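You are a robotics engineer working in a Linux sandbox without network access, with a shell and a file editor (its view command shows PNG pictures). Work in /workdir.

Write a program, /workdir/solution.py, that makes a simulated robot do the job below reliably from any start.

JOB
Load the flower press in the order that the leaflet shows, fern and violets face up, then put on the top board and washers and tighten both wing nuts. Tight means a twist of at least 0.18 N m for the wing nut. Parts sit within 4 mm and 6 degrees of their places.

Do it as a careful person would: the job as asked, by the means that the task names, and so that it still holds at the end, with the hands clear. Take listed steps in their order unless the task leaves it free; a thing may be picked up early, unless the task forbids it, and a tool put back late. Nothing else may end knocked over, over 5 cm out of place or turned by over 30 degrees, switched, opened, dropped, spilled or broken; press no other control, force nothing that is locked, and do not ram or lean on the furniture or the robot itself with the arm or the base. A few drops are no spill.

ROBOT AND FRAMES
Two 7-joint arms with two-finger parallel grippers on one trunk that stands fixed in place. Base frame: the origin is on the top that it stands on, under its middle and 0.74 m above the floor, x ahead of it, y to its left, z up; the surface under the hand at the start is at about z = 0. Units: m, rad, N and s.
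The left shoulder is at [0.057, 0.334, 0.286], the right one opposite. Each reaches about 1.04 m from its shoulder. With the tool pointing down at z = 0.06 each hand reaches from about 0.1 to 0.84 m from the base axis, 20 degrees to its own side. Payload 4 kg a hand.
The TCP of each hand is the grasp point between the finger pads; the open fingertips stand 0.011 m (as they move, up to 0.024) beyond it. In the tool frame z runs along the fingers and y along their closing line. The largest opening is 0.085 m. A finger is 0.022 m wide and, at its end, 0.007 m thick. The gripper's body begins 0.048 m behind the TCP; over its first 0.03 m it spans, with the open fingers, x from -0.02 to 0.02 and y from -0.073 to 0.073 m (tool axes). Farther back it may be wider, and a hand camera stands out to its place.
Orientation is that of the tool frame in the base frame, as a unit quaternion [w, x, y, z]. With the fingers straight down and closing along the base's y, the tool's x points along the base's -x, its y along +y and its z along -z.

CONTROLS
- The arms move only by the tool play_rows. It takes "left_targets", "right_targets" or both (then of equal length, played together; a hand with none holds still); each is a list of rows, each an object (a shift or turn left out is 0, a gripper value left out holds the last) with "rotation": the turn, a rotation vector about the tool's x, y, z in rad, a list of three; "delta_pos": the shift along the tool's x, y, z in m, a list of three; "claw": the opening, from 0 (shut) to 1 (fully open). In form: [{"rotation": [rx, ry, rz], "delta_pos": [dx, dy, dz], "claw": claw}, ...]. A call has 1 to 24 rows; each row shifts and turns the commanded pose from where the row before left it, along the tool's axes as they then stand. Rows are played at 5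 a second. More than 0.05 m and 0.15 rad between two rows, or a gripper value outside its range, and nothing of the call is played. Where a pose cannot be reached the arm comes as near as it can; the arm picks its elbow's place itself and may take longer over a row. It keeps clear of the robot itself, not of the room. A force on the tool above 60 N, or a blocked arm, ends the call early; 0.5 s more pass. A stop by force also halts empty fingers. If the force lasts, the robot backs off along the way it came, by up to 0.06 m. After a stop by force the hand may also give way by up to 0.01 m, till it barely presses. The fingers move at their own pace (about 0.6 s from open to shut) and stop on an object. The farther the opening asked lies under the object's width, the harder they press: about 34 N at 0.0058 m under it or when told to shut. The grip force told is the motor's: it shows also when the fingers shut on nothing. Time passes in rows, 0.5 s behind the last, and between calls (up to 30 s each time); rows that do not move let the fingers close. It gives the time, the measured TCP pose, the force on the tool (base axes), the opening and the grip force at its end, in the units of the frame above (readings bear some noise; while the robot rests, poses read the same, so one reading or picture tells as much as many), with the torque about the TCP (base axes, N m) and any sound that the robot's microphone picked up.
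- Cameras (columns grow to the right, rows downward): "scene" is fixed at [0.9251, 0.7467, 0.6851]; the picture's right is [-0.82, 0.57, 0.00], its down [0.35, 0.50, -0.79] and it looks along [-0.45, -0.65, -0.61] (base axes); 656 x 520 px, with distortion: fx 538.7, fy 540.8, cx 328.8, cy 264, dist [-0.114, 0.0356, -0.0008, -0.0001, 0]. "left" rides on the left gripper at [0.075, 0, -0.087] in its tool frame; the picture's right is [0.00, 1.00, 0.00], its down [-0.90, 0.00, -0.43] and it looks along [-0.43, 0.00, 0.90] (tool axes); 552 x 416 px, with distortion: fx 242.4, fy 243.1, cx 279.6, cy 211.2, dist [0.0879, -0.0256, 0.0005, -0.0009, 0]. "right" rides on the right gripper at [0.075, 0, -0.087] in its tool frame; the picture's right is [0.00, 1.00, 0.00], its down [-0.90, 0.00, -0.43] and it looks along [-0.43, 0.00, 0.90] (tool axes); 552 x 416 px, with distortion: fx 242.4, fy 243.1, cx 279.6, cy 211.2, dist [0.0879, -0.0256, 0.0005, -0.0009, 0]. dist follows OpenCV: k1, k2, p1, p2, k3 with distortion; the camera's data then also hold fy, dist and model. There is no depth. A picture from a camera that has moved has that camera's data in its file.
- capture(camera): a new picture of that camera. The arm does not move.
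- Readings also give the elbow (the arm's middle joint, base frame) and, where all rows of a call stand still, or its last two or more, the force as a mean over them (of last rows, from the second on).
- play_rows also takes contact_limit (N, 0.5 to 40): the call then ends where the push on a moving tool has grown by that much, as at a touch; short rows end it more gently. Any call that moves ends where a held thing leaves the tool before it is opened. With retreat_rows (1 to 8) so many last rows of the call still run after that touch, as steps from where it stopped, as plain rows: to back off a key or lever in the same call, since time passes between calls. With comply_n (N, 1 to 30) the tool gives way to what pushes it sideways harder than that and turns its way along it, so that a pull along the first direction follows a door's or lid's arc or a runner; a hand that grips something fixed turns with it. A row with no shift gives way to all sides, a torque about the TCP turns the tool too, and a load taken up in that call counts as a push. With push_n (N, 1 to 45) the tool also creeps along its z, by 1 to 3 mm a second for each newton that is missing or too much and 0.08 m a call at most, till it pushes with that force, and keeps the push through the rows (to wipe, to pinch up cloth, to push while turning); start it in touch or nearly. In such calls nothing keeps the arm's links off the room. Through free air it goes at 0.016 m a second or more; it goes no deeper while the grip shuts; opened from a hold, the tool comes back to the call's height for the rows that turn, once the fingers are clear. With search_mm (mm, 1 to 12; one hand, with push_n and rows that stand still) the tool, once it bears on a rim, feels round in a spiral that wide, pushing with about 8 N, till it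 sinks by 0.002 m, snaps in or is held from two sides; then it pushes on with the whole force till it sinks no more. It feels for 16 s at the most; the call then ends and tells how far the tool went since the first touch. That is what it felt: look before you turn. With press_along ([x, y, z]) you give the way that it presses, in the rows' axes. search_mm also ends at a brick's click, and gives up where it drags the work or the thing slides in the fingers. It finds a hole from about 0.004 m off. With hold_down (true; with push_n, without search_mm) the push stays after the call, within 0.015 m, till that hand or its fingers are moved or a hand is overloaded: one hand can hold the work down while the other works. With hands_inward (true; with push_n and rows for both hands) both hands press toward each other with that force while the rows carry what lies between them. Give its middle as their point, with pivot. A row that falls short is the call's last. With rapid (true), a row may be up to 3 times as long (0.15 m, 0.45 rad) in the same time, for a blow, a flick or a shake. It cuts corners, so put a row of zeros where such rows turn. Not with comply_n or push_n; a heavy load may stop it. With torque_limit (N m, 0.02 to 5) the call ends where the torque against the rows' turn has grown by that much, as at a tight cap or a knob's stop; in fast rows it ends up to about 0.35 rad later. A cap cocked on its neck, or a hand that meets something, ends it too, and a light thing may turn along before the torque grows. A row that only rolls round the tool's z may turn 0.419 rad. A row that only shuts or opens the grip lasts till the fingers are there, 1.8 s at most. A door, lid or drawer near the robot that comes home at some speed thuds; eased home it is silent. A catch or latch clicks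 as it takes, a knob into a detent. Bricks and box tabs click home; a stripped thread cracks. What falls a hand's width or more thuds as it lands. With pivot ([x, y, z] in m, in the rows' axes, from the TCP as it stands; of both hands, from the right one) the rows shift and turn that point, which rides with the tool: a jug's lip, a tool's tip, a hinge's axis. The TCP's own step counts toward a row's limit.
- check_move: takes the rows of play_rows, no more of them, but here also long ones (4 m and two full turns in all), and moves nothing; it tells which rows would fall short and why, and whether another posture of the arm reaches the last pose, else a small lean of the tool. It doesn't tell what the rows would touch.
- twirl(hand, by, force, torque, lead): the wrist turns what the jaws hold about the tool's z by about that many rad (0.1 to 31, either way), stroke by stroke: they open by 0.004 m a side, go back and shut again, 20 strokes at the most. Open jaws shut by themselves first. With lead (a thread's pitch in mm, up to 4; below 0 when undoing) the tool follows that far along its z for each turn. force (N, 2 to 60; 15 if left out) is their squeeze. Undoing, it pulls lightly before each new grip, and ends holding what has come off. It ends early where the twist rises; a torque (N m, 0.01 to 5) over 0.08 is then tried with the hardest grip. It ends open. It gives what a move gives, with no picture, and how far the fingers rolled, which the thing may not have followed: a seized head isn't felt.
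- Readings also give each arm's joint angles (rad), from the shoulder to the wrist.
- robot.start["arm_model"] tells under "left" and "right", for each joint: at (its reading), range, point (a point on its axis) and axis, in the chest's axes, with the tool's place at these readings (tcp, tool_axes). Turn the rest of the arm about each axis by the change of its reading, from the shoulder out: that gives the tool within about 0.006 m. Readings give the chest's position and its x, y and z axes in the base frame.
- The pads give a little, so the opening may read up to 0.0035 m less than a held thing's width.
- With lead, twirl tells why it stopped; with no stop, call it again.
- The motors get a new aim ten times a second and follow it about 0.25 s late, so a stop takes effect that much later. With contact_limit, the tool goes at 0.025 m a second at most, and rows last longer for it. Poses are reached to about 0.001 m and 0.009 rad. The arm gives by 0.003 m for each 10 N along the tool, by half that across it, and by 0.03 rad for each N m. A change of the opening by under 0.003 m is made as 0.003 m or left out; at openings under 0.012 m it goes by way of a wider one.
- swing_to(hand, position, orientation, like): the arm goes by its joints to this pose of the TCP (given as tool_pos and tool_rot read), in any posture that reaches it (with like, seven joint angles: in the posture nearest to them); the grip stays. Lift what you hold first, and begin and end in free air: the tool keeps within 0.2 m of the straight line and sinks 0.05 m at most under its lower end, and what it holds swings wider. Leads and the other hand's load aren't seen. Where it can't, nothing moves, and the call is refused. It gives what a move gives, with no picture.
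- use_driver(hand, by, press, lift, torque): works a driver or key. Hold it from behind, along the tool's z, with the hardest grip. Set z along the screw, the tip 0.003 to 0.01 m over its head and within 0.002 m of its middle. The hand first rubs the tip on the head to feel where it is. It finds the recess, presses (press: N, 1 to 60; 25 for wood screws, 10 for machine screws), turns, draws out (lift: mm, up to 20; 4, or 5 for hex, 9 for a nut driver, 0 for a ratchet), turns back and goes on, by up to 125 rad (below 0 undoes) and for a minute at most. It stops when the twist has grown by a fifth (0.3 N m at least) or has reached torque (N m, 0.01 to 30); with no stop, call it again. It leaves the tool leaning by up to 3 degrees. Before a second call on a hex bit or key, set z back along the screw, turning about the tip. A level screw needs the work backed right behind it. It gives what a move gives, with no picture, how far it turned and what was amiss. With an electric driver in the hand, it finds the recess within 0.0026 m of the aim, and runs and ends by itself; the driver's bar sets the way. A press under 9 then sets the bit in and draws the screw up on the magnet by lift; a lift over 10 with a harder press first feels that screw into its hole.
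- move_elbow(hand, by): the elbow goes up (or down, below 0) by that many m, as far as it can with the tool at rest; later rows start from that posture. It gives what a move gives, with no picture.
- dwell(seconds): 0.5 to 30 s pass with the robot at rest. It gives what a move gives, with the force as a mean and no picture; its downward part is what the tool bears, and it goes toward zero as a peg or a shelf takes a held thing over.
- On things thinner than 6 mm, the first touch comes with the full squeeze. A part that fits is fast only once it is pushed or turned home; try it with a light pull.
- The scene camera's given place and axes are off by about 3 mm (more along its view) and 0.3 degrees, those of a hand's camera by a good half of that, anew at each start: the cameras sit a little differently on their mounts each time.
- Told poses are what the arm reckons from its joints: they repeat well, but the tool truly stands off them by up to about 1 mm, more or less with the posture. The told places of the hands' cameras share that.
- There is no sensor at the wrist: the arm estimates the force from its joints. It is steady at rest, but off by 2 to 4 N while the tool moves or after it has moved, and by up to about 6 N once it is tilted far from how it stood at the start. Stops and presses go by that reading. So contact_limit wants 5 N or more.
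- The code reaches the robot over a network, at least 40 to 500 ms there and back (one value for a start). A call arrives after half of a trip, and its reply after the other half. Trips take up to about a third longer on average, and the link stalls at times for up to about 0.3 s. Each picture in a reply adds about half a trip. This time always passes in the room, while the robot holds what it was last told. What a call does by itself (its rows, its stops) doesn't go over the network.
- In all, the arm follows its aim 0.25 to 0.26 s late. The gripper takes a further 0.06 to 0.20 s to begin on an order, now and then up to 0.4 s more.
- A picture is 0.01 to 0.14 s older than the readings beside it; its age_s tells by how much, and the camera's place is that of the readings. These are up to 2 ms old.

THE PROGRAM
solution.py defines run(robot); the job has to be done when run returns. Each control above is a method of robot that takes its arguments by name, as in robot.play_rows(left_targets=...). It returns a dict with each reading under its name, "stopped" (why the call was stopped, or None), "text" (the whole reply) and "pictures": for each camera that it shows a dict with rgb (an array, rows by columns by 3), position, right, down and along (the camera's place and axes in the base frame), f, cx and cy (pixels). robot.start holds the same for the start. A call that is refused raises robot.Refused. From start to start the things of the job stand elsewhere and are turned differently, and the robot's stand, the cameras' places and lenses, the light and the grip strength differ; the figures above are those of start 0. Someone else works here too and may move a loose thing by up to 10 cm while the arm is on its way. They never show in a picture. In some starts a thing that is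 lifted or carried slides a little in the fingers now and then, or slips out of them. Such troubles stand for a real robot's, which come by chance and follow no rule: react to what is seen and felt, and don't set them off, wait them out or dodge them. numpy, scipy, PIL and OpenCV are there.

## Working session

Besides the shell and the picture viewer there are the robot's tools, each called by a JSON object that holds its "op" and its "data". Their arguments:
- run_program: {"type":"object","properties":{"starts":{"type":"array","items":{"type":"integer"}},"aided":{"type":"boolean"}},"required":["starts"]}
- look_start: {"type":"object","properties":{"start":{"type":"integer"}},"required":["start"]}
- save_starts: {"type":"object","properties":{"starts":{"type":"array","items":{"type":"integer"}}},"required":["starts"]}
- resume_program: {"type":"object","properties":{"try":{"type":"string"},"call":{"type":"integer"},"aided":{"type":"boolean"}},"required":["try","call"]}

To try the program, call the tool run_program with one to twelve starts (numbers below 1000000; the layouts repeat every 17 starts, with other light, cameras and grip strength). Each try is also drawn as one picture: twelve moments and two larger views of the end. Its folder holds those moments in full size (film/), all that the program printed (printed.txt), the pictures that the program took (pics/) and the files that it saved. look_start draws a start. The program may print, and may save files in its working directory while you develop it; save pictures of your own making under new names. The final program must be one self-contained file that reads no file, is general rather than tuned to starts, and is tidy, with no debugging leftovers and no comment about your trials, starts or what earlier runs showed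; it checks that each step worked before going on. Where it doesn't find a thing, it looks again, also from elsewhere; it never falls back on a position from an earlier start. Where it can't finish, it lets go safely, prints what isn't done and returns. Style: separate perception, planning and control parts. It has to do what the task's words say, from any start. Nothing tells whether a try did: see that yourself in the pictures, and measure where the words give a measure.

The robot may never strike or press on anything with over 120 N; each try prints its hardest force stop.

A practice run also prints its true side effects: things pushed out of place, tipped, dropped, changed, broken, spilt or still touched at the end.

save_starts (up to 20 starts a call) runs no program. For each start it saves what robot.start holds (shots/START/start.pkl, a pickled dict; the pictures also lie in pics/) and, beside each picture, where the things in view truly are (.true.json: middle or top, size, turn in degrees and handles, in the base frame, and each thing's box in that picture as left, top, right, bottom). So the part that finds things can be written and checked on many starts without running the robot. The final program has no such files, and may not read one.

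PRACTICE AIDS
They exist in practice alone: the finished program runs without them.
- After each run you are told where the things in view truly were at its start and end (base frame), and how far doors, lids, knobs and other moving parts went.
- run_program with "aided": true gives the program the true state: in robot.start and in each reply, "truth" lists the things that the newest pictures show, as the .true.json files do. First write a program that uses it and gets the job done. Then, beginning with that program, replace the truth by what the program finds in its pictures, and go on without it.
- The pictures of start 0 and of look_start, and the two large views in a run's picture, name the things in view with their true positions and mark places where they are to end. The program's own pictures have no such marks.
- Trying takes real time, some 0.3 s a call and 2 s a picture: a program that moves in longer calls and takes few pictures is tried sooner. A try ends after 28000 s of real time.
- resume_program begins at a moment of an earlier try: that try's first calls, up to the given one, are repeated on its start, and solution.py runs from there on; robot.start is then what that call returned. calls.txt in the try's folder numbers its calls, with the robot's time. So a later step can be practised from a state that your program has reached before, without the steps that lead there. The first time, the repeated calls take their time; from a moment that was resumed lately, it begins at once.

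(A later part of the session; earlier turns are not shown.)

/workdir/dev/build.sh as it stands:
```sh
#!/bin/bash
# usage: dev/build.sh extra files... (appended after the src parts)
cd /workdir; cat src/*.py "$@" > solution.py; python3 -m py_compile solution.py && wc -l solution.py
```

```bash
cd /workdir; cat src/40_scout.py src/41_skills.py
```

```text
# ======================================================================================
# The job: looking for things
# ======================================================================================

SURVEY_SPOTS = [np.array([x, y, 0.0]) for x in (0.45, 0.2, 0.7) for y in (0.0, 0.32, -0.32)]
ALL_YAWS = np.radians(np.arange(0, 360, 15))


def apart(a, b):
    return np.linalg.norm((a.position - b.position)[:2])


class Scout:
    """Moves the cameras to find things, and keeps the layout up to date."""

    def __init__(self, robot, arms, layout):
        self.robot, self.arms, self.layout = robot, arms, layout
        self.brass = []                 # washers and nuts that still lie about

    def view_of(self, target, distance):
        options = [Option(arm, [viewpoint(target, distance, yaw, pitch)], cost=20 * abs(pitch - 0.3))
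                   for arm in self.arms for yaw in ALL_YAWS[::2] for pitch in (0.44, 0.2, -0.1)]
        return begin(ranked(options)).arm.look()

    def overviews(self, near=SURVEY_SPOTS[0]):
        """Yields pictures of the table: the scene camera's, then the hands' from one place after another."""
        for arm in self.arms:
            arm.park()
        yield View(self.robot.capture(camera="scene")["pictures"]["scene"])
        for spot in sorted(SURVEY_SPOTS, key=lambda spot: np.linalg.norm(spot - near)):
            with suppress(NoWay):
                yield self.view_of(spot, 0.40 + 0.5 * self.layout.floor)

    def survey(self):
        """Finds the leaflet, the racks, the press and the layers. Returns the layers' order."""
        layout, order = self.layout, None
        kinds = [kind for kind, count in LAYER_COUNT.items() for _ in range(count)]
        for view in self.overviews():
            if order is None:
                leaflet = find_leaflet(view)
                if leaflet.score > 0.65:
                    layout.leaflet, layout.floor = leaflet, 0.0
                    reading, doubt = read_leaflet(view, leaflet, kinds)
                    order = reading if doubt < 3.5 else None
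            self.note_boxes(view)
            if order and layout.press and len(layout.racks) == 2:
                return order
        raise Trouble("the leaflet, the press or a rack is not to be seen")

    def note_boxes(self, view):
        layout = self.layout
        for rack in find_boxes(view, layout.leaflet, "rack", RACK_SIZE[2], 2, (*LAYER_SIZE, "wood", "dark")):
            if rack.score > 0.68 and all(apart(rack, known) > 0.2 for known in layout.racks):
                layout.racks.append(fit_box([view], rack))
        if layout.press is None:
            for press in find_boxes(view, layout.leaflet, "press base", BASE_SIZE[2], 3):
                if press.score > 0.68 and not self.rack_under(press):
                    layout.press = fit_box([view], press)
                    break
        for kind, count in LAYER_COUNT.items():
            for layer in find_boxes(view, layout.leaflet, kind, RAIL_TOP + LAYER_SIZE[kind][2], count + 2):
                known = [other for other in layout.layers if other.kind == kind]
                if (layer.score > 0.5 and self.rack_under(layer) and len(known) < count
                        and all(apart(layer, other) > 0.04 for other in layout.layers)):
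                    layer = fit_box([view], layer)
                    layout.layers += [layer] if layer.score > 0.4 else []
        for rack in layout.racks:
            if sum(rack.to_local(layer.position)[0] for layer in layout.layers if self.rack_under(layer) is rack) < 0:
                rack.axes = rack.axes @ turn_z(np.pi)

    def rack_under(self, thing):
        return next((rack for rack in self.layout.racks
                     if (np.abs(rack.to_local(thing.position)[:2]) < np.array(RACK_SIZE[:2]) / 2).all()), None)

    def calibrate(self, arm):
        """Learns how a hand's camera sits, by looking at the press from two opposite sides."""
        for _ in range(3):
            press = self.layout.press
            pairs = [[viewpoint(press.position, 0.2, press.yaw + quarter * np.pi / 2 + half, pitch) for half in (0, np.pi)]
                     for quarter in range(4) for pitch in (0.25, 0.0)]
            option = begin(ranked([Option(arm, pair, cost=-20 * pair[0][4]) for pair in pairs]))
            views = [arm.look()]
            arm.travel(option.free[1])
            views.append(arm.look())
            found = [recognise_box([view], self.layout.leaflet, press, LYING + [0, 0, 0.005, 0, 0, 0]) for view in views]
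            if all(found) and apart(*found) < 0.012:
                guess = Body.level(*found[1].position[:2], BASE_SIZE[2], found[1].yaw, press.kind)
                arm.mount = fit_mount(views, guess)
                self.layout.press = fit_box(views, guess)
                return
            self.search_press()
        raise Trouble("the press base is not to be seen from close by")

    def search_press(self):
        layout = self.layout
        for view in self.overviews(layout.press.position):
            found = find_boxes(view, layout.leaflet, "press base", BASE_SIZE[2], 3, map(material_of, layout.stack))
            found = [press for press in found if press.score > 0.55 and apart(press, layout.press) < 0.15]
            if found:
                layout.press = Body.level(*found[0].position, layout.press.yaw + wrap(found[0].yaw - layout.press.yaw, np.pi),
                                          "press base")
                return
        raise Trouble("the press is not to be seen")

    def measure_press(self, view):
        """Updates the press's place from a close view. Returns whether it was still where it had been."""
        layout, before = self.layout, self.layout.press

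        def fitted(guess):
            layout.press = Body.level(*guess.position, before.yaw + wrap(guess.yaw - before.yaw, np.pi), before.kind)
            stack = [corners_of(layout.on_press(kind, layout.stack_top)) for kind in layout.stack[-1:]]
            press = fit_box([view.behind(*stack)], layout.press, LYING + [0, 0, 0.001, 0, 0, 0], 0.007)
            layout.press = Body.level(*press.position[:2], BASE_SIZE[2], press.yaw, press.kind, press.score)
            return press.score > 0.55

        if fitted(before):
            return apart(layout.press, before) < 0.004 or fitted(layout.press)
        nearby = find_boxes(view, layout.leaflet, before.kind, BASE_SIZE[2], 2, map(material_of, layout.stack))
        if not any(apart(guess, before) < 0.14 and fitted(guess) for guess in nearby):
            layout.press = before
            self.search_press()
        return False

    def search_layer(self, kind, near):
        """Yields places where a layer of this kind may lie, other than in the stack."""
        layout, tried = self.layout, []
        for view in self.overviews(near):
            for layer in find_boxes(view, layout.leaflet, kind, RAIL_TOP, LAYER_COUNT[kind] + 2):
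                on_press = apart(layer, layout.press) < 0.03 and abs(wrap(layer.yaw - layout.press.yaw, np.pi)) < 0.2
                stacked = on_press and material_of(kind) in ["wood", *layout.stack][-1:]
                if layer.score > 0.45 and not stacked and all(apart(layer, other) > 0.02 for other in tried):
                    tried.append(layer)
                    yield fit_box([view], layer)

    def note_brass(self, view):
        """Adds the brass things that this view shows away from the press. Returns the new ones."""
        fresh = [spot for spot in find_brass(view, self.layout.leaflet)
                 if spot.score > 0.4 and all(apart(spot, known) > 0.02 for known in self.brass)
                 and min(np.linalg.norm(np.cross(stud - 0.01 * UP - view.eye, unit(spot.position - view.eye)))
                         for stud in studs_of(self.layout.press)) > 0.02
                 and box_distance(spot.position, self.layout.press, [0.06, 0.03, 0.03]) > 0]
        self.brass += fresh
        return fresh

    def survey_racks(self):
        """Measures the emptied racks from close by and notes the brass parts on and round them."""
        for index, rack in enumerate(self.layout.racks):
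            with suppress(NoWay):
                view = self.view_of(rack.to_world([-0.05, 0, 0]), 0.36)
                rack = fit_box([view], rack, reach=0.02)
                if rack.score > 0.4:
                    self.layout.racks[index] = rack
                self.note_brass(view)

    def search_brass(self, kind, near):
        """Yields places where a washer or a wing nut may lie, the likeliest first."""
        def likeliest(spots):
            return sorted(spots, key=lambda spot: (spot.kind != kind) - spot.score + np.linalg.norm(spot.position - near))

        yield from likeliest([spot for spot in self.brass if spot.kind == kind])
        for view in self.overviews(near):
            yield from likeliest(self.note_brass(view))
            yield from likeliest([spot for spot in self.brass if spot.kind == kind])


# ======================================================================================
# The job: taking things and putting them on the press
# ======================================================================================

HOVER = 0.005                           # between the studs' tips and what is about to go over them
PROBES = [(0, 0), (1.3, 0), (-1.3, 0), (0, 1.1), (0, -1.1), (2.5, 0), (-2.5, 0)]    # millimetres, in tool axes


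class NotThere(Trouble):
    """A closer look does not show the thing that was expected."""


def aligned(a, b, angle):
    return np.abs([wrap(a[3] - b[3]), a[4] - b[4], a[5] - b[5]]).max() < angle


class Hands:
    """The skills: each one looks before it acts and raises Trouble when it does not work out."""

    def __init__(self, arms, layout, scout):
        self.arms, self.layout, self.scout = arms, layout, scout

    def lift(self, arm, thing, grasp):
        arm.close_on(grasp)
        held = thing.seen_from(arm.frame)
        centre = held.position if thing.kind in LAYER_SIZE else held.to_world(
            WING_TIP_HEIGHT * UP if thing.kind == "wing nut" else np.zeros(3))
        held.position = held.position - [0, centre[1], 0]
        arm.held = held
        arm.go(raised(arm.command, 0.02), raised(arm.command, max(0.03, 0.09 - arm.command[2])))

    def take_layer(self, layer):
        """Takes the layer that is thought to lie there. Returns the arm."""
        layout = self.layout
        for _ in range(4):
            options = [Option(arm, [raised(grasp.pose, 0.085)], [grasp.pose], grasp.cost, grasp.opening)
                       for grasp in layer_grasps(layer, layout) for arm in self.arms]
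            arm = begin(ranked(options)).arm
            seen = self.measure_layer(arm, layer)
            layout.layers[:] = [other for other in layout.layers if other is not layer] + [seen] * bool(seen)
            if seen is None:
                raise NotThere(f"the {layer.kind} is not where it was")
            layer, grasps = seen, sorted(layer_grasps(seen, layout), key=lambda grasp: grasp.cost)
            for grasp in grasps:
                if (aligned(grasp.pose, arm.command, 0.15) and np.linalg.norm((grasp.pose - arm.command)[:2]) < 0.025
                        and arm.planner(grasp.opening).allows(grasp.pose, at_work=True)):
                    layout.layers.remove(layer)
                    self.lift(arm, layer, grasp)
                    return arm
        raise Trouble(f"the {layer.kind} cannot be taken as it lies")

    def measure_layer(self, arm, guess):
        views = [arm.look()]
        layer = recognise_box(views, self.layout.leaflet, guess, LYING + [0, 0, 0.004, 0, 0, 0])
        if layer and layer.score > 0.85:
            return layer
        sideways = [[shifted(arm.command, 0.07 * side * heading(arm.command[3] + np.pi / 2) + 0.02 * UP)] for side in (1, -1)]
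        with suppress(NoWay):
            begin(ranked([Option(arm, poses) for poses in sideways]))
            views.append(arm.look())
        return recognise_box(views, self.layout.leaflet, layer or guess, ANYHOW)

    def take_brass(self, spot, kind):
        """Takes the washer or nut that is thought to lie there. Returns the arm."""
        part, arm = spot, None
        for _ in range(5):
            if arm is None:
                grasps = [Grasp(np.array([*(middle_of(spot) + 0.015 * UP), yaw, pitch, 0]), 0, 0, 40 * abs(pitch))
                          for yaw in ALL_YAWS for pitch in (0, 0.35, -0.35, 0.7)]
            else:
                grasps = washer_grasps(part, self.layout) if kind == "washer" else nut_grasps(part, self.layout)
            options = [Option(hand, pair, [grasp.pose, raised(grasp.pose, 0.03)] * (arm is not None),
                              grasp.cost + 2 * rank, 0.065, grasp)
                       for grasp in sorted(grasps, key=lambda grasp: grasp.cost)[:150] for hand in self.arms
                       for rank, pair in enumerate(look_pairs(grasp.pose))]
            best = next(ranked(options), None)
            if (best and best.arm is arm and aligned(best.detail.pose, arm.command, 0.2)
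                    and np.linalg.norm(best.free[1][:3] - arm.command[:3]) < 0.03):
                self.scout.brass.remove(part)
                if kind == "washer" and part.position[2] > RACK_SIZE[2] + 0.004:
                    self.layout.pegs.append(part.position + 0.004 * UP)
                self.lift(arm, part, best.detail)
                return arm
            option = begin(ranked(options))
            arm, part = option.arm, self.measure_brass(option.arm, part, option.free[1])
            if part.kind != kind:
                raise NotThere(f"this is no {kind}")
        raise Trouble(f"the {kind} cannot be taken as it lies")

    def measure_brass(self, arm, guess, second_pose):
        """Looks at a brass part from here and from a second pose, and notes what it is and how it lies."""
        known = self.scout.brass
        known.remove(guess)
        expected = middle_of(guess)
        views = [arm.look()]
        spots = [spot for spot in find_brass(views[0], self.layout.leaflet, expected[2])
                 if spot.score > 0.2 and apart(spot, guess) < 0.13 and all(apart(spot, other) > 0.012 for other in known)]
        if spots:
            found = middle_of(min(spots, key=lambda spot: apart(spot, guess)))
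            follow = shifted(second_pose, found - expected)
            if np.linalg.norm(found - expected) > 0.012 and arm.planner().allows(follow):
                second_pose = follow
            arm.go(second_pose)
            part = fit_brass(views + [arm.look()], found)
            if part.score > 0.6:
                known.append(part)
                return part
        raise NotThere("no brass part lies where one was expected")

    def watch_held(self, arm):
        """Looks at what the hand holds and follows a slide. Returns the view, and how far the thing had slid."""
        view, before = arm.look(), arm.held
        guess = before.carried_by(view.tool)
        if before.kind in LAYER_SIZE:
            thing = fit_box([view], guess, HELD)
            found = thing.score > 0.45
        else:
            patch = Patch(view, middle_of(guess))
            thing = refine_brass([patch], guess, np.array([0.002, 0.002, 0.002, 0.1, 0.1, 0.1]))
            ray = unit(middle_of(guess) - view.eye)
            thing.position = thing.position - ray * (ray @ (middle_of(thing) - middle_of(guess)))
            found = thing.score > 0.5
        if not found:
            raise Trouble(f"the {before.kind} does not sit in the fingers as it should")
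        arm.held = thing.seen_from(view.tool)
        return view.behind(corners_of(thing)), np.linalg.norm(corners_of(thing) - corners_of(guess), axis=1).max()

    def thread_on(self, arm, seat, final_height):
        """Puts what the hand holds over the studs and lets go.

        seat(turned, height) is the thing's pose over the studs with its underside at that height.
        """
        layout, kind = self.layout, arm.held.kind

        def pose_at(turned, height):
            return pose_for(arm.held, seat(turned, height))

        for _ in range(4):
            options = []
            for turned in np.pi / 2 * np.arange(4):
                hover, down = pose_at(turned, STUD_TOP + HOVER), pose_at(turned, final_height)
                if abs(wrap(hover[3] - layout.press.yaw, np.pi)) < np.pi / 4:
                    options += [Option(arm, [press_lookout(layout.press, hover[3], aside), raised(hover, 0.025)],
                                       [hover, down], detail=turned)
                                for aside in ((0.115, -0.115) if kind in LAYER_SIZE else (0.0,))]
            turned = begin(ranked(options)).detail
            if self.scout.measure_press(self.watch_held(arm)[0]):
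                break
        else:
            raise Trouble("the press does not stay in its place")

        arm.go(raised(pose_at(turned, STUD_TOP + HOVER), 0.025), pose_at(turned, STUD_TOP + HOVER))
        for probe in PROBES:
            self.watch_held(arm)
            aside = arm.frame.axes @ [*probe, 0] / 1000
            arm.settle(shifted(pose_at(turned, STUD_TOP + HOVER), aside))
            arm.lower(shifted(pose_at(turned, final_height), aside), step=0.003)
            slid = self.watch_held(arm)[1]
            underside = corners_of(arm.held.carried_by(arm.frame))[:, 2]
            if np.sort(underside)[min(3, len(underside) // 8 + 2)] < max(final_height + 0.005, STUD_TOP - 0.0035) and slid < 0.004:
                arm.let_go()
                arm.go(raised(arm.command, 0.03), raised(arm.command, 0.11 - arm.command[2]))
                return
            arm.go(raised(pose_at(turned, STUD_TOP + HOVER), 0.002))
        raise Trouble(f"the {kind} does not go over the studs")

    def overhang(self, arm):
        """How far the fingertips reach below what they hold."""
        return fingertip_depth(arm.gap) - corners_of(arm.held)[:, 2].max()

    def place_layer(self, arm):
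        layout, kind = self.layout, arm.held.kind
        drop = 0.0 if kind == "top board" else max(self.overhang(arm), 0.0)
        self.thread_on(arm, lambda turned, height: layout.on_press(kind, height + LAYER_SIZE[kind][2], turned),
                       layout.stack_top + drop + 0.001)

    def is_stacked(self, view, kind):
        """Whether this view shows a layer of this kind lying flat over the studs, on top of the stack."""
        seat = self.layout.on_press(kind, self.layout.stack_top + LAYER_SIZE[kind][2])
        layer = fit_box([view], seat, ANYHOW * [0.2, 0.2, 0.5, 0.1, 0.4, 0.2], 0.006)
        error = np.abs(corners_of(layer) - corners_of(seat)).max(axis=0)
        return layer.score > 0.5 and has_its_colour(view, layer) and (error < [0.004, 0.004, 0.005]).all()

    def place_brass(self, arm, end):
        layout, kind = self.layout, arm.held.kind
        final_height = (layout.stack_top + max(self.overhang(arm), 0.0) + 0.001 if kind == "washer"
                        else STUD_TOP - FREE_RUN - 0.002)
        self.thread_on(arm, lambda turned, height: self.on_stud(kind, end, height, turned), final_height)

    def on_stud(self, kind, end, height, turned=0.0):
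        return Body.level(*studs_of(self.layout.press)[end][:2], height, self.layout.press.yaw + turned, kind)

    def seen_on_stud(self, view, kind, end):
        """The washer or the nut on a stud, if this view shows it there; else None."""
        if kind == "washer":
            guesses = [self.on_stud(kind, end, self.layout.stack_top)]
        else:
            guesses = [self.on_stud(kind, end, height, turned) for turned in ALL_YAWS[:12]
                       for height in (STUD_TOP - FREE_RUN - 0.001, self.layout.stack_top + WASHER_THICKNESS + 0.001)]
        patch = Patch(view, middle_of(guesses[0]))
        guess = max(guesses, key=patch.support)
        part = refine_brass([patch], guess, np.array([0.0005, 0.0005, 0.002, 0, 0, 0.2 * (kind != "washer")]))
        wings = part.to_world([[side * 0.014, 0, 0.012] for side in (1, -1)])
        has_wings = kind == "washer" or patch.evidence_at(wings).min() > 0
        return part if part.score > 0.45 and has_wings and np.linalg.norm(part.position - guess.position) < 0.004 else None

    def stand_nut_up(self, arm):
        """Sets a nut down upright, or at least so that the next grasp can do that."""
        self.watch_held(arm)
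        spots = free_spots(self.layout, [part.position for part in self.scout.brass])
        options = [Option(arm, [raised(pose, 0.06)], [pose], cost)
                   for cost, pose in nut_set_downs(arm.held, arm.gap, spots, self.layout)]
        pose = begin(ranked(options)).work[0]
        self.set_down(arm, pose)

    def set_down(self, arm, pose):
        arm.go(raised(pose, 0.012))
        arm.lower(raised(pose, -0.001), step=0.002)
        thing = arm.held.carried_by(arm.frame)
        (self.layout.layers if thing.kind in LAYER_SIZE else self.scout.brass).append(thing)
        arm.let_go()
        arm.go(raised(arm.command, 0.03), raised(arm.command, 0.07))

    def hold_press(self, holder, end):
        """Holds the press by its top board, at the far end from this stud."""
        layout = self.layout
        for _ in range(3):
            stud = studs_of(layout.press)[end]
            options = [Option(holder, [press_lookout(layout.press, grasp.pose[3])], [raised(grasp.pose, 0.05), grasp.pose],
                              grasp.cost, grasp.opening, index)
                       for index, grasp in enumerate(holding_grasps(layout, stud))]
            sweep = turning_sweep(holder.other.side, stud)
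            options = [option for option in ranked(options)
                       if next(ranked([Option(holder, [], option.work[1:], gap=option.gap)], keep_off=sweep), None)]
            index = begin(iter(options)).detail
            if self.scout.measure_press(holder.look()):
                grasp = holding_grasps(layout, studs_of(layout.press)[end])[index]
                holder.go(raised(grasp.pose, 0.05))
                holder.close_on(grasp)
                return
        raise Trouble("the press does not stay in its place")

    def grip_nut_on_stud(self, worker, end):
        layout = self.layout
        stud = studs_of(layout.press)[end]
        outward = np.arctan2(*(layout.press.position - stud)[1::-1])
        begin(ranked([Option(worker, [press_lookout(layout.press, outward)], gap=0.06)], together=True), together=True)
        view = worker.look()
        self.scout.measure_press(view)
        nut = self.seen_on_stud(view, "wing nut", end)
        if nut is None:
            raise NotThere("the wing nut is not on its stud")
        nut = self.on_stud(nut.kind, end, nut.position[2], nut.yaw - layout.press.yaw)
        grasps = [Grasp(np.array([*nut.to_world((WING_TIP_HEIGHT + fingertip_depth(NUT_SPAN) - 0.007) * UP),
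                                  nut.yaw + side * np.pi / 2, 0, 0]), NUT_SPAN, NUT_SPAN + 0.012) for side in (1, -1)]
        options = [Option(worker, [raised(grasp.pose, 0.035)], [grasp.pose], gap=grasp.opening, detail=grasp) for grasp in grasps]
        worker.close_on(begin(ranked(options, together=True), together=True).detail)
```

```bash
cd /workdir; cat src/42_job.py dev/trace.py dev/exp2.py dev/env.py dev/truth.py
```

```text
# ======================================================================================
# The job: its steps in order
# ======================================================================================

ATTEMPTS = 7


class Job:
    def __init__(self, robot):
        self.layout = Layout(floor=LEAFLET_LENGTH * np.cos(LEAFLET_LEAN) + 0.01)
        readings = dict(robot.start)
        self.arms = [Arm(robot, name, readings, self.layout) for name in SIDES]
        self.arms[0].other, self.arms[1].other = self.arms[::-1]
        self.scout = Scout(robot, self.arms, self.layout)
        self.hands = Hands(self.arms, self.layout, self.scout)

    def prepare(self):
        for arm in self.arms:
            arm.rise(HIGH_TRAVEL - arm.command[2])
        order = self.scout.survey()
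        for arm in self.arms:
            self.scout.calibrate(arm)
        return order

    def take(self, places, take_at):
        for place in places:
            with suppress(NotThere):
                return take_at(place)
        raise Trouble("it is nowhere to be seen")

    def load_layer(self, kind):
        layout = self.layout
        busy = min(self.arms, key=lambda arm: arm.parked)
        known = sorted((layer for layer in layout.layers if layer.kind == kind),
                       key=lambda layer: np.linalg.norm(layer.position - shoulder(busy.side)))
        arm = self.take(itertools.chain(known, self.scout.search_layer(kind, busy.command[:3])), self.hands.take_layer)
        self.hands.place_layer(arm)
        if not self.hands.is_stacked(arm.look(), kind):
            raise Trouble(f"the {kind} does not lie flat on the stack")
        layout.stack.append(kind)

    def put_on_stud(self, kind, filled):
        busy = min(self.arms, key=lambda arm: arm.parked)
        near = busy.command[:3]
        for _ in range(4):
            arm = self.take(self.scout.search_brass(kind, near), lambda spot: self.hands.take_brass(spot, kind))
            if kind == "washer" or abs(upright_pitch(arm.held)) < 0.4:
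                break
            self.hands.stand_nut_up(arm)
            near = self.scout.brass[-1].position
        else:
            raise Trouble("the wing nut does not stand up")
        studs = studs_of(self.layout.press)
        end = min({0, 1} - filled, key=lambda end: np.linalg.norm(studs[end] - shoulder(arm.side)))
        self.hands.place_brass(arm, end)
        if not self.hands.seen_on_stud(arm.look(), kind, end):
            raise Trouble(f"the {kind} is not on its stud")
        filled.add(end)

    def tighten(self, end):
        studs = studs_of(self.layout.press)
        worker = max(self.arms, key=lambda arm: (studs[end] - studs[1 - end]) @ unit(shoulder(arm.side) - studs[end]))
        self.hands.hold_press(worker.other, end)
        self.hands.grip_nut_on_stud(worker, end)
        self.hands.turn_tight(worker)
        worker.rise(0.06)
        worker.park()
        worker.other.let_go(0.02)
        worker.other.rise(0.08)

    def recover(self):
        for arm in self.arms:
            if arm.held:
                raise Trouble("held")
            if arm.command[2] < 0.1:
                arm.rise(0.11 - arm.command[2])

    def persist(self, step, *arguments):
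        for attempt in range(ATTEMPTS):
            try:
                return step(*arguments)
            except Trouble as trouble:
                print(f"Trying again: {trouble}.")
                self.recover()
        raise Trouble("it did not work")

    def do(self):
        for kind in self.prepare():
            self.persist(self.load_layer, kind)
        self.scout.survey_racks()
        for kind in ("washer", "wing nut"):
            filled = set()
            while len(filled) < 2:
                self.persist(self.put_on_stud, kind, filled)
        for end in (0, 1):
            self.persist(self.tighten, end)
        for arm in self.arms:
            arm.park()


def run(robot):
    Job(robot).do()


# ---- dev tracing ----
import pickle, time, traceback, functools
np.set_printoptions(precision=1, suppress=True, linewidth=220)
LOG=[]; OUT=open('trace.txt','w'); G={}
def T(*a):
    print(f"{G['rd'].get('time_s',0):6.1f}",*a,file=OUT,flush=True)
def fmt(x):
    if isinstance(x,Body): return f"<{x.kind} {x.position*1000} y{np.degrees(x.yaw):.1f} t{np.degrees(x.tilt):.1f} s{x.score:.2f}>"
    if isinstance(x,Arm): return x.name
    if isinstance(x,View): return f"V{getattr(x,'idx','')}"
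    if isinstance(x,Option): return f"Opt({x.arm.name} {fmt(x.free[0])} c{x.cost:.0f})"
    if isinstance(x,Grasp): return f"Grasp({fmt(x.pose)} feel={x.feel} c{x.cost:.0f})"
    if isinstance(x,np.ndarray) and x.shape==(6,): return f"{x[:3]*1000}{np.degrees(x[3:])}"
    if isinstance(x,(float,np.floating)): return f"{x:.4f}"
    if isinstance(x,(tuple,list)): return '('+','.join(fmt(i) for i in x)+')'
    if callable(x) or hasattr(x,'__next__'): return '..'
    return str(x)
def traced(owner,name,extra=None,args=True):
    f=globals()[name] if owner is None else getattr(owner,name)
    @functools.wraps(f)
    def g(*a,**k):
        A=' '.join(fmt(x) for x in a if not isinstance(x,(Hands,Scout,Job))) if args else ''
        try: r=f(*a,**k)
        except Trouble as e:
            T('!!',name,A,type(e).__name__,e); raise
        T(name,A,'->',fmt(r),extra(*a) if extra else ''); return r
    if owner is None: globals()[name]=g
    else: setattr(owner,name,g)
class Spy:
    def __init__(s,r): s.r=r; s.start=r.start; s.Refused=getattr(r,'Refused',Exception)
    def __getattr__(s,n):
        def f(**k):
            r=getattr(s.r,n)(**k)
            if n=='capture':
                LOG.append((k['camera'],r,{a:b for a,b in G['rd'].items() if a not in('pictures','truth','text','arm_model')}))
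            elif n=='check_move':
                if 'every row' not in r['text']: T('   check:',r['text'][:200].replace('\n',' '))
            elif n!='play_rows' or r.get('stopped'): T('   ',n,r.get('stopped'),r['text'][:r['text'].find('time_s')][:400].replace('\n',' ') if n!='play_rows' else '')
            if 'sound' in r['text'] or 'heard' in r['text']: T('    SOUND',[l for l in r['text'].split('\n') if 'sound' in l or 'heard' in l])
            return r
        return f
_look=Arm.look
def look(self):
    v=_look(self); v.idx=len(LOG)-1
    LOG[-1]+=(dict(mount=self.mount.copy(),gap=self.gap,tool=(v.tool.position,v.tool.axes),held=self.held and (self.held.position,self.held.axes,self.held.kind),press=(self.layout.press.position,self.layout.press.axes) if self.layout.press else None,stack=list(self.layout.stack)),)
    return v
Arm.look=look
def TRACE():
    traced(None,'begin',lambda *a:'',False)
    traced(Arm,'settle',lambda s,p:'err '+fmt(s.pose-s.near(p)))
    traced(Arm,'lower',lambda s,p:'err '+fmt(s.pose-s.near(p))+' F'+str(s.reading('wrist_force')))
    traced(Arm,'close_on',lambda s,g:f"gap {s.gap} F {s.reading('finger_force')} J {np.array(s.reading('joint angles'))}")
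    traced(Scout,'survey',lambda s:fmt([s.layout.leaflet,s.layout.press,*s.layout.racks])+str(len(s.layout.layers)))
    traced(Scout,'calibrate',lambda s,a:str(a.mount*1000))
    traced(Scout,'measure_press',lambda s,v:fmt(s.layout.press))
    traced(Scout,'search_press'); traced(Scout,'note_brass')
    for n in ('measure_layer','measure_brass','is_stacked','seen_on_stud','stand_nut_up','set_down'): traced(Hands,n)
    traced(Hands,'watch_held',lambda s,a:fmt(a.held)+f" p{np.degrees(upright_pitch(a.held)):.1f}")
    traced(Hands,'lift',lambda s,a,*_:fmt(a.held),False)
    for n in ('load_layer','put_on_stud','tighten'): traced(Job,n,lambda *a:'======')
_init=Job.__init__
def init(self,robot):
    _init(self,robot); G['rd']=self.arms[0].readings; G['job']=self
Job.__init__=init
_run=run
def run(robot):
    G['rd']={}; TRACE(); t0=time.process_time()
    try: (G.get('main') or _run)(Spy(robot))
    except Exception: traceback.print_exc(file=OUT); print(traceback.format_exc()[-700:])
    finally:
        print('robot time',G['rd'].get('time_s'),'cpu',round(time.process_time()-t0),'pics',len(LOG)); OUT.flush()
        pickle.dump(LOG,open('log.pkl','wb'))

def turn_tight(self,worker):
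    h=worker.other
    def rep(tag): T(tag,'z',worker.pose[2],'yaw',round(worker.pose[3],3),'gap',worker.gap,'Tq',worker.reading('wrist_torque'),'hold F',h.reading('wrist_force'),h.reading('wrist_torque'))
    rep('start')
    for k in range(3):
        r=worker.call('twirl',hand=worker.name,by=25,force=15,torque=0.3,lead=1.0); worker.command=worker.pose; rep('twirl')
        T(r['text'].replace('\n',' | ')[:1500] if k==0 else '')
        if r['stopped'] or 'twist' in r['text']: break
Hands.turn_tight=turn_tight
import glob,sys,pickle,time
sys.path.insert(0,'/workdir/dev')
exec(''.join(open(f).read() for f in sorted(glob.glob('/workdir/src/*.py'))))
from sheet import tile
from truth import truth
np.set_printoptions(precision=2,suppress=True,linewidth=200)
def hand_view(pic,gap=0.085):
    v=View(pic); v.gap=gap
    m=Body(CAMERA_OFFSET,np.column_stack([[0,1,0],unit(np.array([-0.9017,0,-0.4324])),unit(np.array([-0.4324,0,0.9017]))]))
    ax=v.camera.axes@m.axes.T; v.tool=Body(v.camera.position-ax@CAMERA_OFFSET,ax); return v
def draw_box(im,view,b,col=(0,255,0),k=1):
    pts,_=box_outline(b.kind,b.to_local(view.eye))
    for p in view.project(b.to_world(pts)): cv2.circle(im,tuple(((p+0.5)*k-0.5).round().astype(int).tolist()),1,col,-1)
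import json,glob,numpy as np
def truth(s):
    T={}
    for g in sorted(glob.glob(f'/workdir/shots/{s}/pics/*.true.json')):
        for t in json.load(open(g))['things']: T[(t['name'],tuple(t['centre']))]=t
    return list(T.values())
```

```bash
cd /workdir; dev/build.sh dev/trace.py dev/exp2.py
```

```text
1994 solution.py
```

{"op": "run_program", "data": {"starts": [5,3,0,8], "aided": true}}

```text
start 5: the program ran to its end; ended at 286 s after 209 calls; force stops 0; side effects: flower violets is still touched; picture: runs/011_start5/film.png
truly, at the start (base frame, m): press base middle [0.418, -0.006, 0.032], turned 112.0 degrees; vent card middle [0.353, -0.261, 0.016], turned 43.0 degrees; fern blotter middle [0.599, 0.203, 0.015], turned 48.0 degrees; cover blotter middle [0.242, -0.141, 0.015], turned 43.0 degrees; vent card middle [0.186, -0.08, 0.016], turned 43.0 degrees; violet blotter middle [0.298, -0.201, 0.015], turned 43.0 degrees; cover blotter middle [0.722, 0.094, 0.015], turned 48.0 degrees; vent card middle [0.66, 0.149, 0.016], turned 48.0 degrees; top board middle [0.538, 0.258, 0.02], turned 48.0 degrees; washer middle [0.144, -0.233, 0.015], turned 43.0 degrees; washer middle [0.689, 0.303, 0.015], turned 48.0 degrees; wing nut middle [0.199, -0.291, 0.016], turned 133.0 degrees; wing nut middle [0.749, 0.249, 0.016], turned 138.0 degrees; right sheet rack middle [0.647, 0.195, 0.009], turned 48.0 degrees; flower press leaflet middle [0.227, 0.2, 0.133], turned 42.0 degrees; left sheet rack middle [0.251, -0.188, 0.009], turned 43.0 degrees
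truly, at the end (base frame, m): press base middle [0.419, -0.007, 0.032], turned 112.0 degrees; vent card middle [0.353, -0.261, 0.016], turned 43.0 degrees; fern blotter middle [0.42, -0.008, 0.024], turned -68.0 degrees; cover blotter middle [0.42, -0.007, 0.026], turned 112.0 degrees; vent card middle [0.42, -0.006, 0.022], turned 113.0 degrees; violet blotter middle [0.421, -0.007, 0.072], turned 113.0 degrees; cover blotter middle [0.722, 0.094, 0.015], turned 48.0 degrees; vent card middle [0.42, -0.006, 0.029], turned -67.0 degrees; top board middle [0.538, 0.258, 0.02], turned 48.0 degrees; washer middle [0.144, -0.233, 0.015], turned 43.0 degrees; washer middle [0.689, 0.303, 0.015], turned 48.0 degrees; wing nut middle [0.199, -0.291, 0.016], turned 133.0 degrees; wing nut middle [0.749, 0.249, 0.016], turned 138.0 degrees; left sheet rack middle [0.251, -0.188, 0.009], turned 43.0 degrees; flower press leaflet middle [0.227, 0.2, 0.133], turned 42.0 degrees; right sheet rack middle [0.647, 0.195, 0.009], turned 48.0 degrees
Trying again: the violet blotter does not go over the studs.
ot go over the studs")
<run_path>.Trouble: the violet blotter does not go over the studs

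During handling of the above exception, another exception occurred:

Traceback (most recent call last):
  File "solution.py", line 1980, in run
    try: (G.get('main') or _run)(Spy(robot))
         ~~~~~~~~~~~~~~~~~~~~~~~^^^^^^^^^^^^
  File "solution.py", line 1910, in run
    Job(robot).do()
    ~~~~~~~~~~~~~^^
  File "solution.py", line 1897, in do
    self.persist(self.load_layer, kind)
    ~~~~~~~~~~~~^^^^^^^^^^^^^^^^^^^^^^^
  File "solution.py", line 1892, in persist
    self.recover()
    ~~~~~~~~~~~~^^
  File "solution.py", line 1882, in recover
    raise Trouble("held")
<run_path>.Trouble: held

robot time 285.9 cpu 7 pics 53

start 3: the program ran to its end; ended at 345 s after 309 calls; force stops 0; side effects: flower top is still touched; picture: runs/011_start3/film.png
truly, at the start (base frame, m): press base middle [0.45, -0.02, 0.032], turned 90.0 degrees; vent card middle [0.598, -0.289, 0.016], turned 80.0 degrees; fern blotter middle [0.431, 0.245, 0.015], turned 96.0 degrees; cover blotter middle [0.437, -0.26, 0.015], turned 80.0 degrees; vent card middle [0.356, -0.246, 0.016], turned 80.0 degrees; violet blotter middle [0.518, -0.274, 0.015], turned 80.0 degrees; cover blotter middle [0.595, 0.263, 0.015], turned 96.0 degrees; vent card middle [0.513, 0.254, 0.016], turned 96.0 degrees; top board middle [0.35, 0.237, 0.02], turned 96.0 degrees; washer middle [0.414, -0.392, 0.015], turned 80.0 degrees; washer middle [0.418, 0.379, 0.015], turned 96.0 degrees; wing nut middle [0.515, -0.401, 0.013], turned 78.0 degrees; wing nut middle [0.497, 0.387, 0.016], turned -174.0 degrees; right sheet rack middle [0.469, 0.276, 0.009], turned 96.0 degrees; left sheet rack middle [0.473, -0.293, 0.009], turned 80.0 degrees; flower press leaflet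 middle [0.17, -0.014, 0.133], turned 92.0 degrees
truly, at the end (base frame, m): press base middle [0.453, -0.02, 0.032], turned 90.0 degrees; vent card middle [0.454, -0.021, 0.035], turned 90.0 degrees; fern blotter middle [0.454, -0.021, 0.024], turned 91.0 degrees; cover blotter middle [0.454, -0.019, 0.033], turned 90.0 degrees; vent card middle [0.454, -0.02, 0.021], turned 90.0 degrees; violet blotter middle [0.454, -0.019, 0.031], turned 90.0 degrees; cover blotter middle [0.454, -0.019, 0.026], turned 90.0 degrees; vent card middle [0.454, -0.021, 0.028], turned 90.0 degrees; top board middle [0.454, -0.02, 0.075], turned 90.0 degrees; washer middle [0.414, -0.392, 0.015], turned 80.0 degrees; washer middle [0.418, 0.379, 0.015], turned 96.0 degrees; wing nut middle [0.516, -0.399, 0.013], turned 78.0 degrees; wing nut middle [0.497, 0.387, 0.016], turned -174.0 degrees; left sheet rack middle [0.473, -0.293, 0.009], turned 80.0 degrees; flower press leaflet middle [0.17, -0.014, 0.133], turned 92.0 degrees; right sheet rack middle [0.469, 0.276, 0.009], turned 96.0 degrees
Trying again: the top board cannot be taken as it lies.
Trying again: the top board cannot be taken as it lies.
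Trying again: the top board does not go over the studs.
oes not go over the studs")
<run_path>.Trouble: the top board does not go over the studs

During handling of the above exception, another exception occurred:

Traceback (most recent call last):
  File "solution.py", line 1980, in run
    try: (G.get('main') or _run)(Spy(robot))
         ~~~~~~~~~~~~~~~~~~~~~~~^^^^^^^^^^^^
  File "solution.py", line 1910, in run
    Job(robot).do()
    ~~~~~~~~~~~~~^^
  File "solution.py", line 1897, in do
    self.persist(self.load_layer, kind)
    ~~~~~~~~~~~~^^^^^^^^^^^^^^^^^^^^^^^
  File "solution.py", line 1892, in persist
    self.recover()
    ~~~~~~~~~~~~^^
  File "solution.py", line 1882, in recover
    raise Trouble("held")
<run_path>.Trouble: held

robot time 345.4 cpu 11 pics 80

start 0: the program ran to its end; ended at 303 s after 280 calls; force stops 0; side effects: flower top is still touched; picture: runs/011_start0/film.png
truly, at the start (base frame, m): press base middle [0.45, 0.08, 0.032], turned 90.0 degrees; vent card middle [0.584, -0.146, 0.016], turned 92.0 degrees; fern blotter middle [0.439, 0.335, 0.015], turned 97.0 degrees; cover blotter middle [0.42, -0.152, 0.015], turned 92.0 degrees; vent card middle [0.338, -0.156, 0.016], turned 92.0 degrees; violet blotter middle [0.502, -0.149, 0.015], turned 92.0 degrees; cover blotter middle [0.601, 0.356, 0.015], turned 97.0 degrees; vent card middle [0.52, 0.345, 0.016], turned 97.0 degrees; top board middle [0.357, 0.324, 0.02], turned 97.0 degrees; washer middle [0.426, -0.286, 0.015], turned 92.0 degrees; washer middle [0.422, 0.468, 0.015], turned 97.0 degrees; wing nut middle [0.496, -0.302, 0.013], turned 64.0 degrees; wing nut middle [0.502, 0.478, 0.016], turned -173.0 degrees; left sheet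 rack middle [0.462, -0.177, 0.009], turned 92.0 degrees; right sheet rack middle [0.476, 0.366, 0.009], turned 97.0 degrees; flower press leaflet middle [0.175, -0.016, 0.133], turned 92.0 degrees
truly, at the end (base frame, m): press base middle [0.451, 0.08, 0.032], turned 90.0 degrees; vent card middle [0.45, 0.082, 0.035], turned 90.0 degrees; fern blotter middle [0.451, 0.081, 0.024], turned 90.0 degrees; cover blotter middle [0.452, 0.08, 0.033], turned 90.0 degrees; vent card middle [0.452, 0.081, 0.021], turned 90.0 degrees; violet blotter middle [0.45, 0.08, 0.031], turned 90.0 degrees; cover blotter middle [0.45, 0.081, 0.026], turned 90.0 degrees; vent card middle [0.45, 0.081, 0.028], turned 90.0 degrees; top board middle [0.454, 0.083, 0.075], turned 90.0 degrees; washer middle [0.426, -0.286, 0.015], turned 92.0 degrees; washer middle [0.422, 0.468, 0.015], turned 97.0 degrees; wing nut middle [0.497, -0.3, 0.013], turned 64.0 degrees; wing nut middle [0.502, 0.478, 0.016], turned -173.0 degrees; left sheet rack middle [0.462, -0.177, 0.009], turned 92.0 degrees; flower press leaflet middle [0.175, -0.016, 0.133], turned 92.0 degrees; right sheet rack middle [0.476, 0.366, 0.009], turned 97.0 degrees
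Trying again: the top board does not go over the studs.
oes not go over the studs")
<run_path>.Trouble: the top board does not go over the studs

During handling of the above exception, another exception occurred:

Traceback (most recent call last):
  File "solution.py", line 1980, in run
    try: (G.get('main') or _run)(Spy(robot))
         ~~~~~~~~~~~~~~~~~~~~~~~^^^^^^^^^^^^
  File "solution.py", line 1910, in run
    Job(robot).do()
    ~~~~~~~~~~~~~^^
  File "solution.py", line 1897, in do
    self.persist(self.load_layer, kind)
    ~~~~~~~~~~~~^^^^^^^^^^^^^^^^^^^^^^^
  File "solution.py", line 1892, in persist
    self.recover()
    ~~~~~~~~~~~~^^
  File "solution.py", line 1882, in recover
    raise Trouble("held")
<run_path>.Trouble: held

robot time 302.7 cpu 9 pics 68

start 8: the program ran to its end; ended at 126 s after 82 calls; force stops 0; side effects: flower fern is still touched; picture: runs/011_start8/film.png
truly, at the start (base frame, m): press base middle [0.426, -0.018, 0.032], turned 110.0 degrees; vent card middle [0.374, -0.245, 0.016], turned 45.0 degrees; fern blotter middle [0.604, 0.223, 0.015], turned 40.0 degrees; cover blotter middle [0.258, -0.129, 0.015], turned 45.0 degrees; vent card middle [0.2, -0.071, 0.016], turned 45.0 degrees; violet blotter middle [0.316, -0.187, 0.015], turned 45.0 degrees; cover blotter middle [0.71, 0.097, 0.015], turned 40.0 degrees; vent card middle [0.657, 0.16, 0.016], turned 40.0 degrees; top board middle [0.552, 0.286, 0.02], turned 40.0 degrees; washer middle [0.164, -0.225, 0.015], turned 45.0 degrees; washer middle [0.707, 0.308, 0.015], turned 40.0 degrees; wing nut middle [0.215, -0.327, 0.007], turned -93.0 degrees; wing nut middle [0.759, 0.247, 0.016], turned 130.0 degrees; flower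 press leaflet middle [0.274, 0.24, 0.133], turned 45.0 degrees; left sheet rack middle [0.269, -0.177, 0.009], turned 45.0 degrees; right sheet rack middle [0.651, 0.208, 0.009], turned 40.0 degrees
truly, at the end (base frame, m): press base middle [0.427, -0.018, 0.032], turned 110.0 degrees; vent card middle [0.374, -0.246, 0.016], turned 45.0 degrees; fern blotter middle [0.322, 0.606, 0.346], turned 9.0 degrees; cover blotter middle [0.259, -0.13, 0.015], turned 45.0 degrees; vent card middle [0.427, -0.019, 0.022], turned 110.0 degrees; violet blotter middle [0.317, -0.188, 0.015], turned 45.0 degrees; cover blotter middle [0.71, 0.097, 0.015], turned 40.0 degrees; vent card middle [0.657, 0.16, 0.016], turned 40.0 degrees; top board middle [0.552, 0.286, 0.02], turned 40.0 degrees; washer middle [0.164, -0.225, 0.015], turned 45.0 degrees; washer middle [0.707, 0.308, 0.015], turned 40.0 degrees; wing nut middle [0.215, -0.327, 0.007], turned -93.0 degrees; wing nut middle [0.759, 0.247, 0.016], turned 130.0 degrees
Trying again: the press does not stay in its place.
ss does not stay in its place")
<run_path>.Trouble: the press does not stay in its place

During handling of the above exception, another exception occurred:

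Traceback (most recent call last):
  File "solution.py", line 1980, in run
    try: (G.get('main') or _run)(Spy(robot))
         ~~~~~~~~~~~~~~~~~~~~~~~^^^^^^^^^^^^
  File "solution.py", line 1910, in run
    Job(robot).do()
    ~~~~~~~~~~~~~^^
  File "solution.py", line 1897, in do
    self.persist(self.load_layer, kind)
    ~~~~~~~~~~~~^^^^^^^^^^^^^^^^^^^^^^^
  File "solution.py", line 1892, in persist
    self.recover()
    ~~~~~~~~~~~~^^
  File "solution.py", line 1882, in recover
    raise Trouble("held")
<run_path>.Trouble: held

robot time 125.9 cpu 7 pics 19
```

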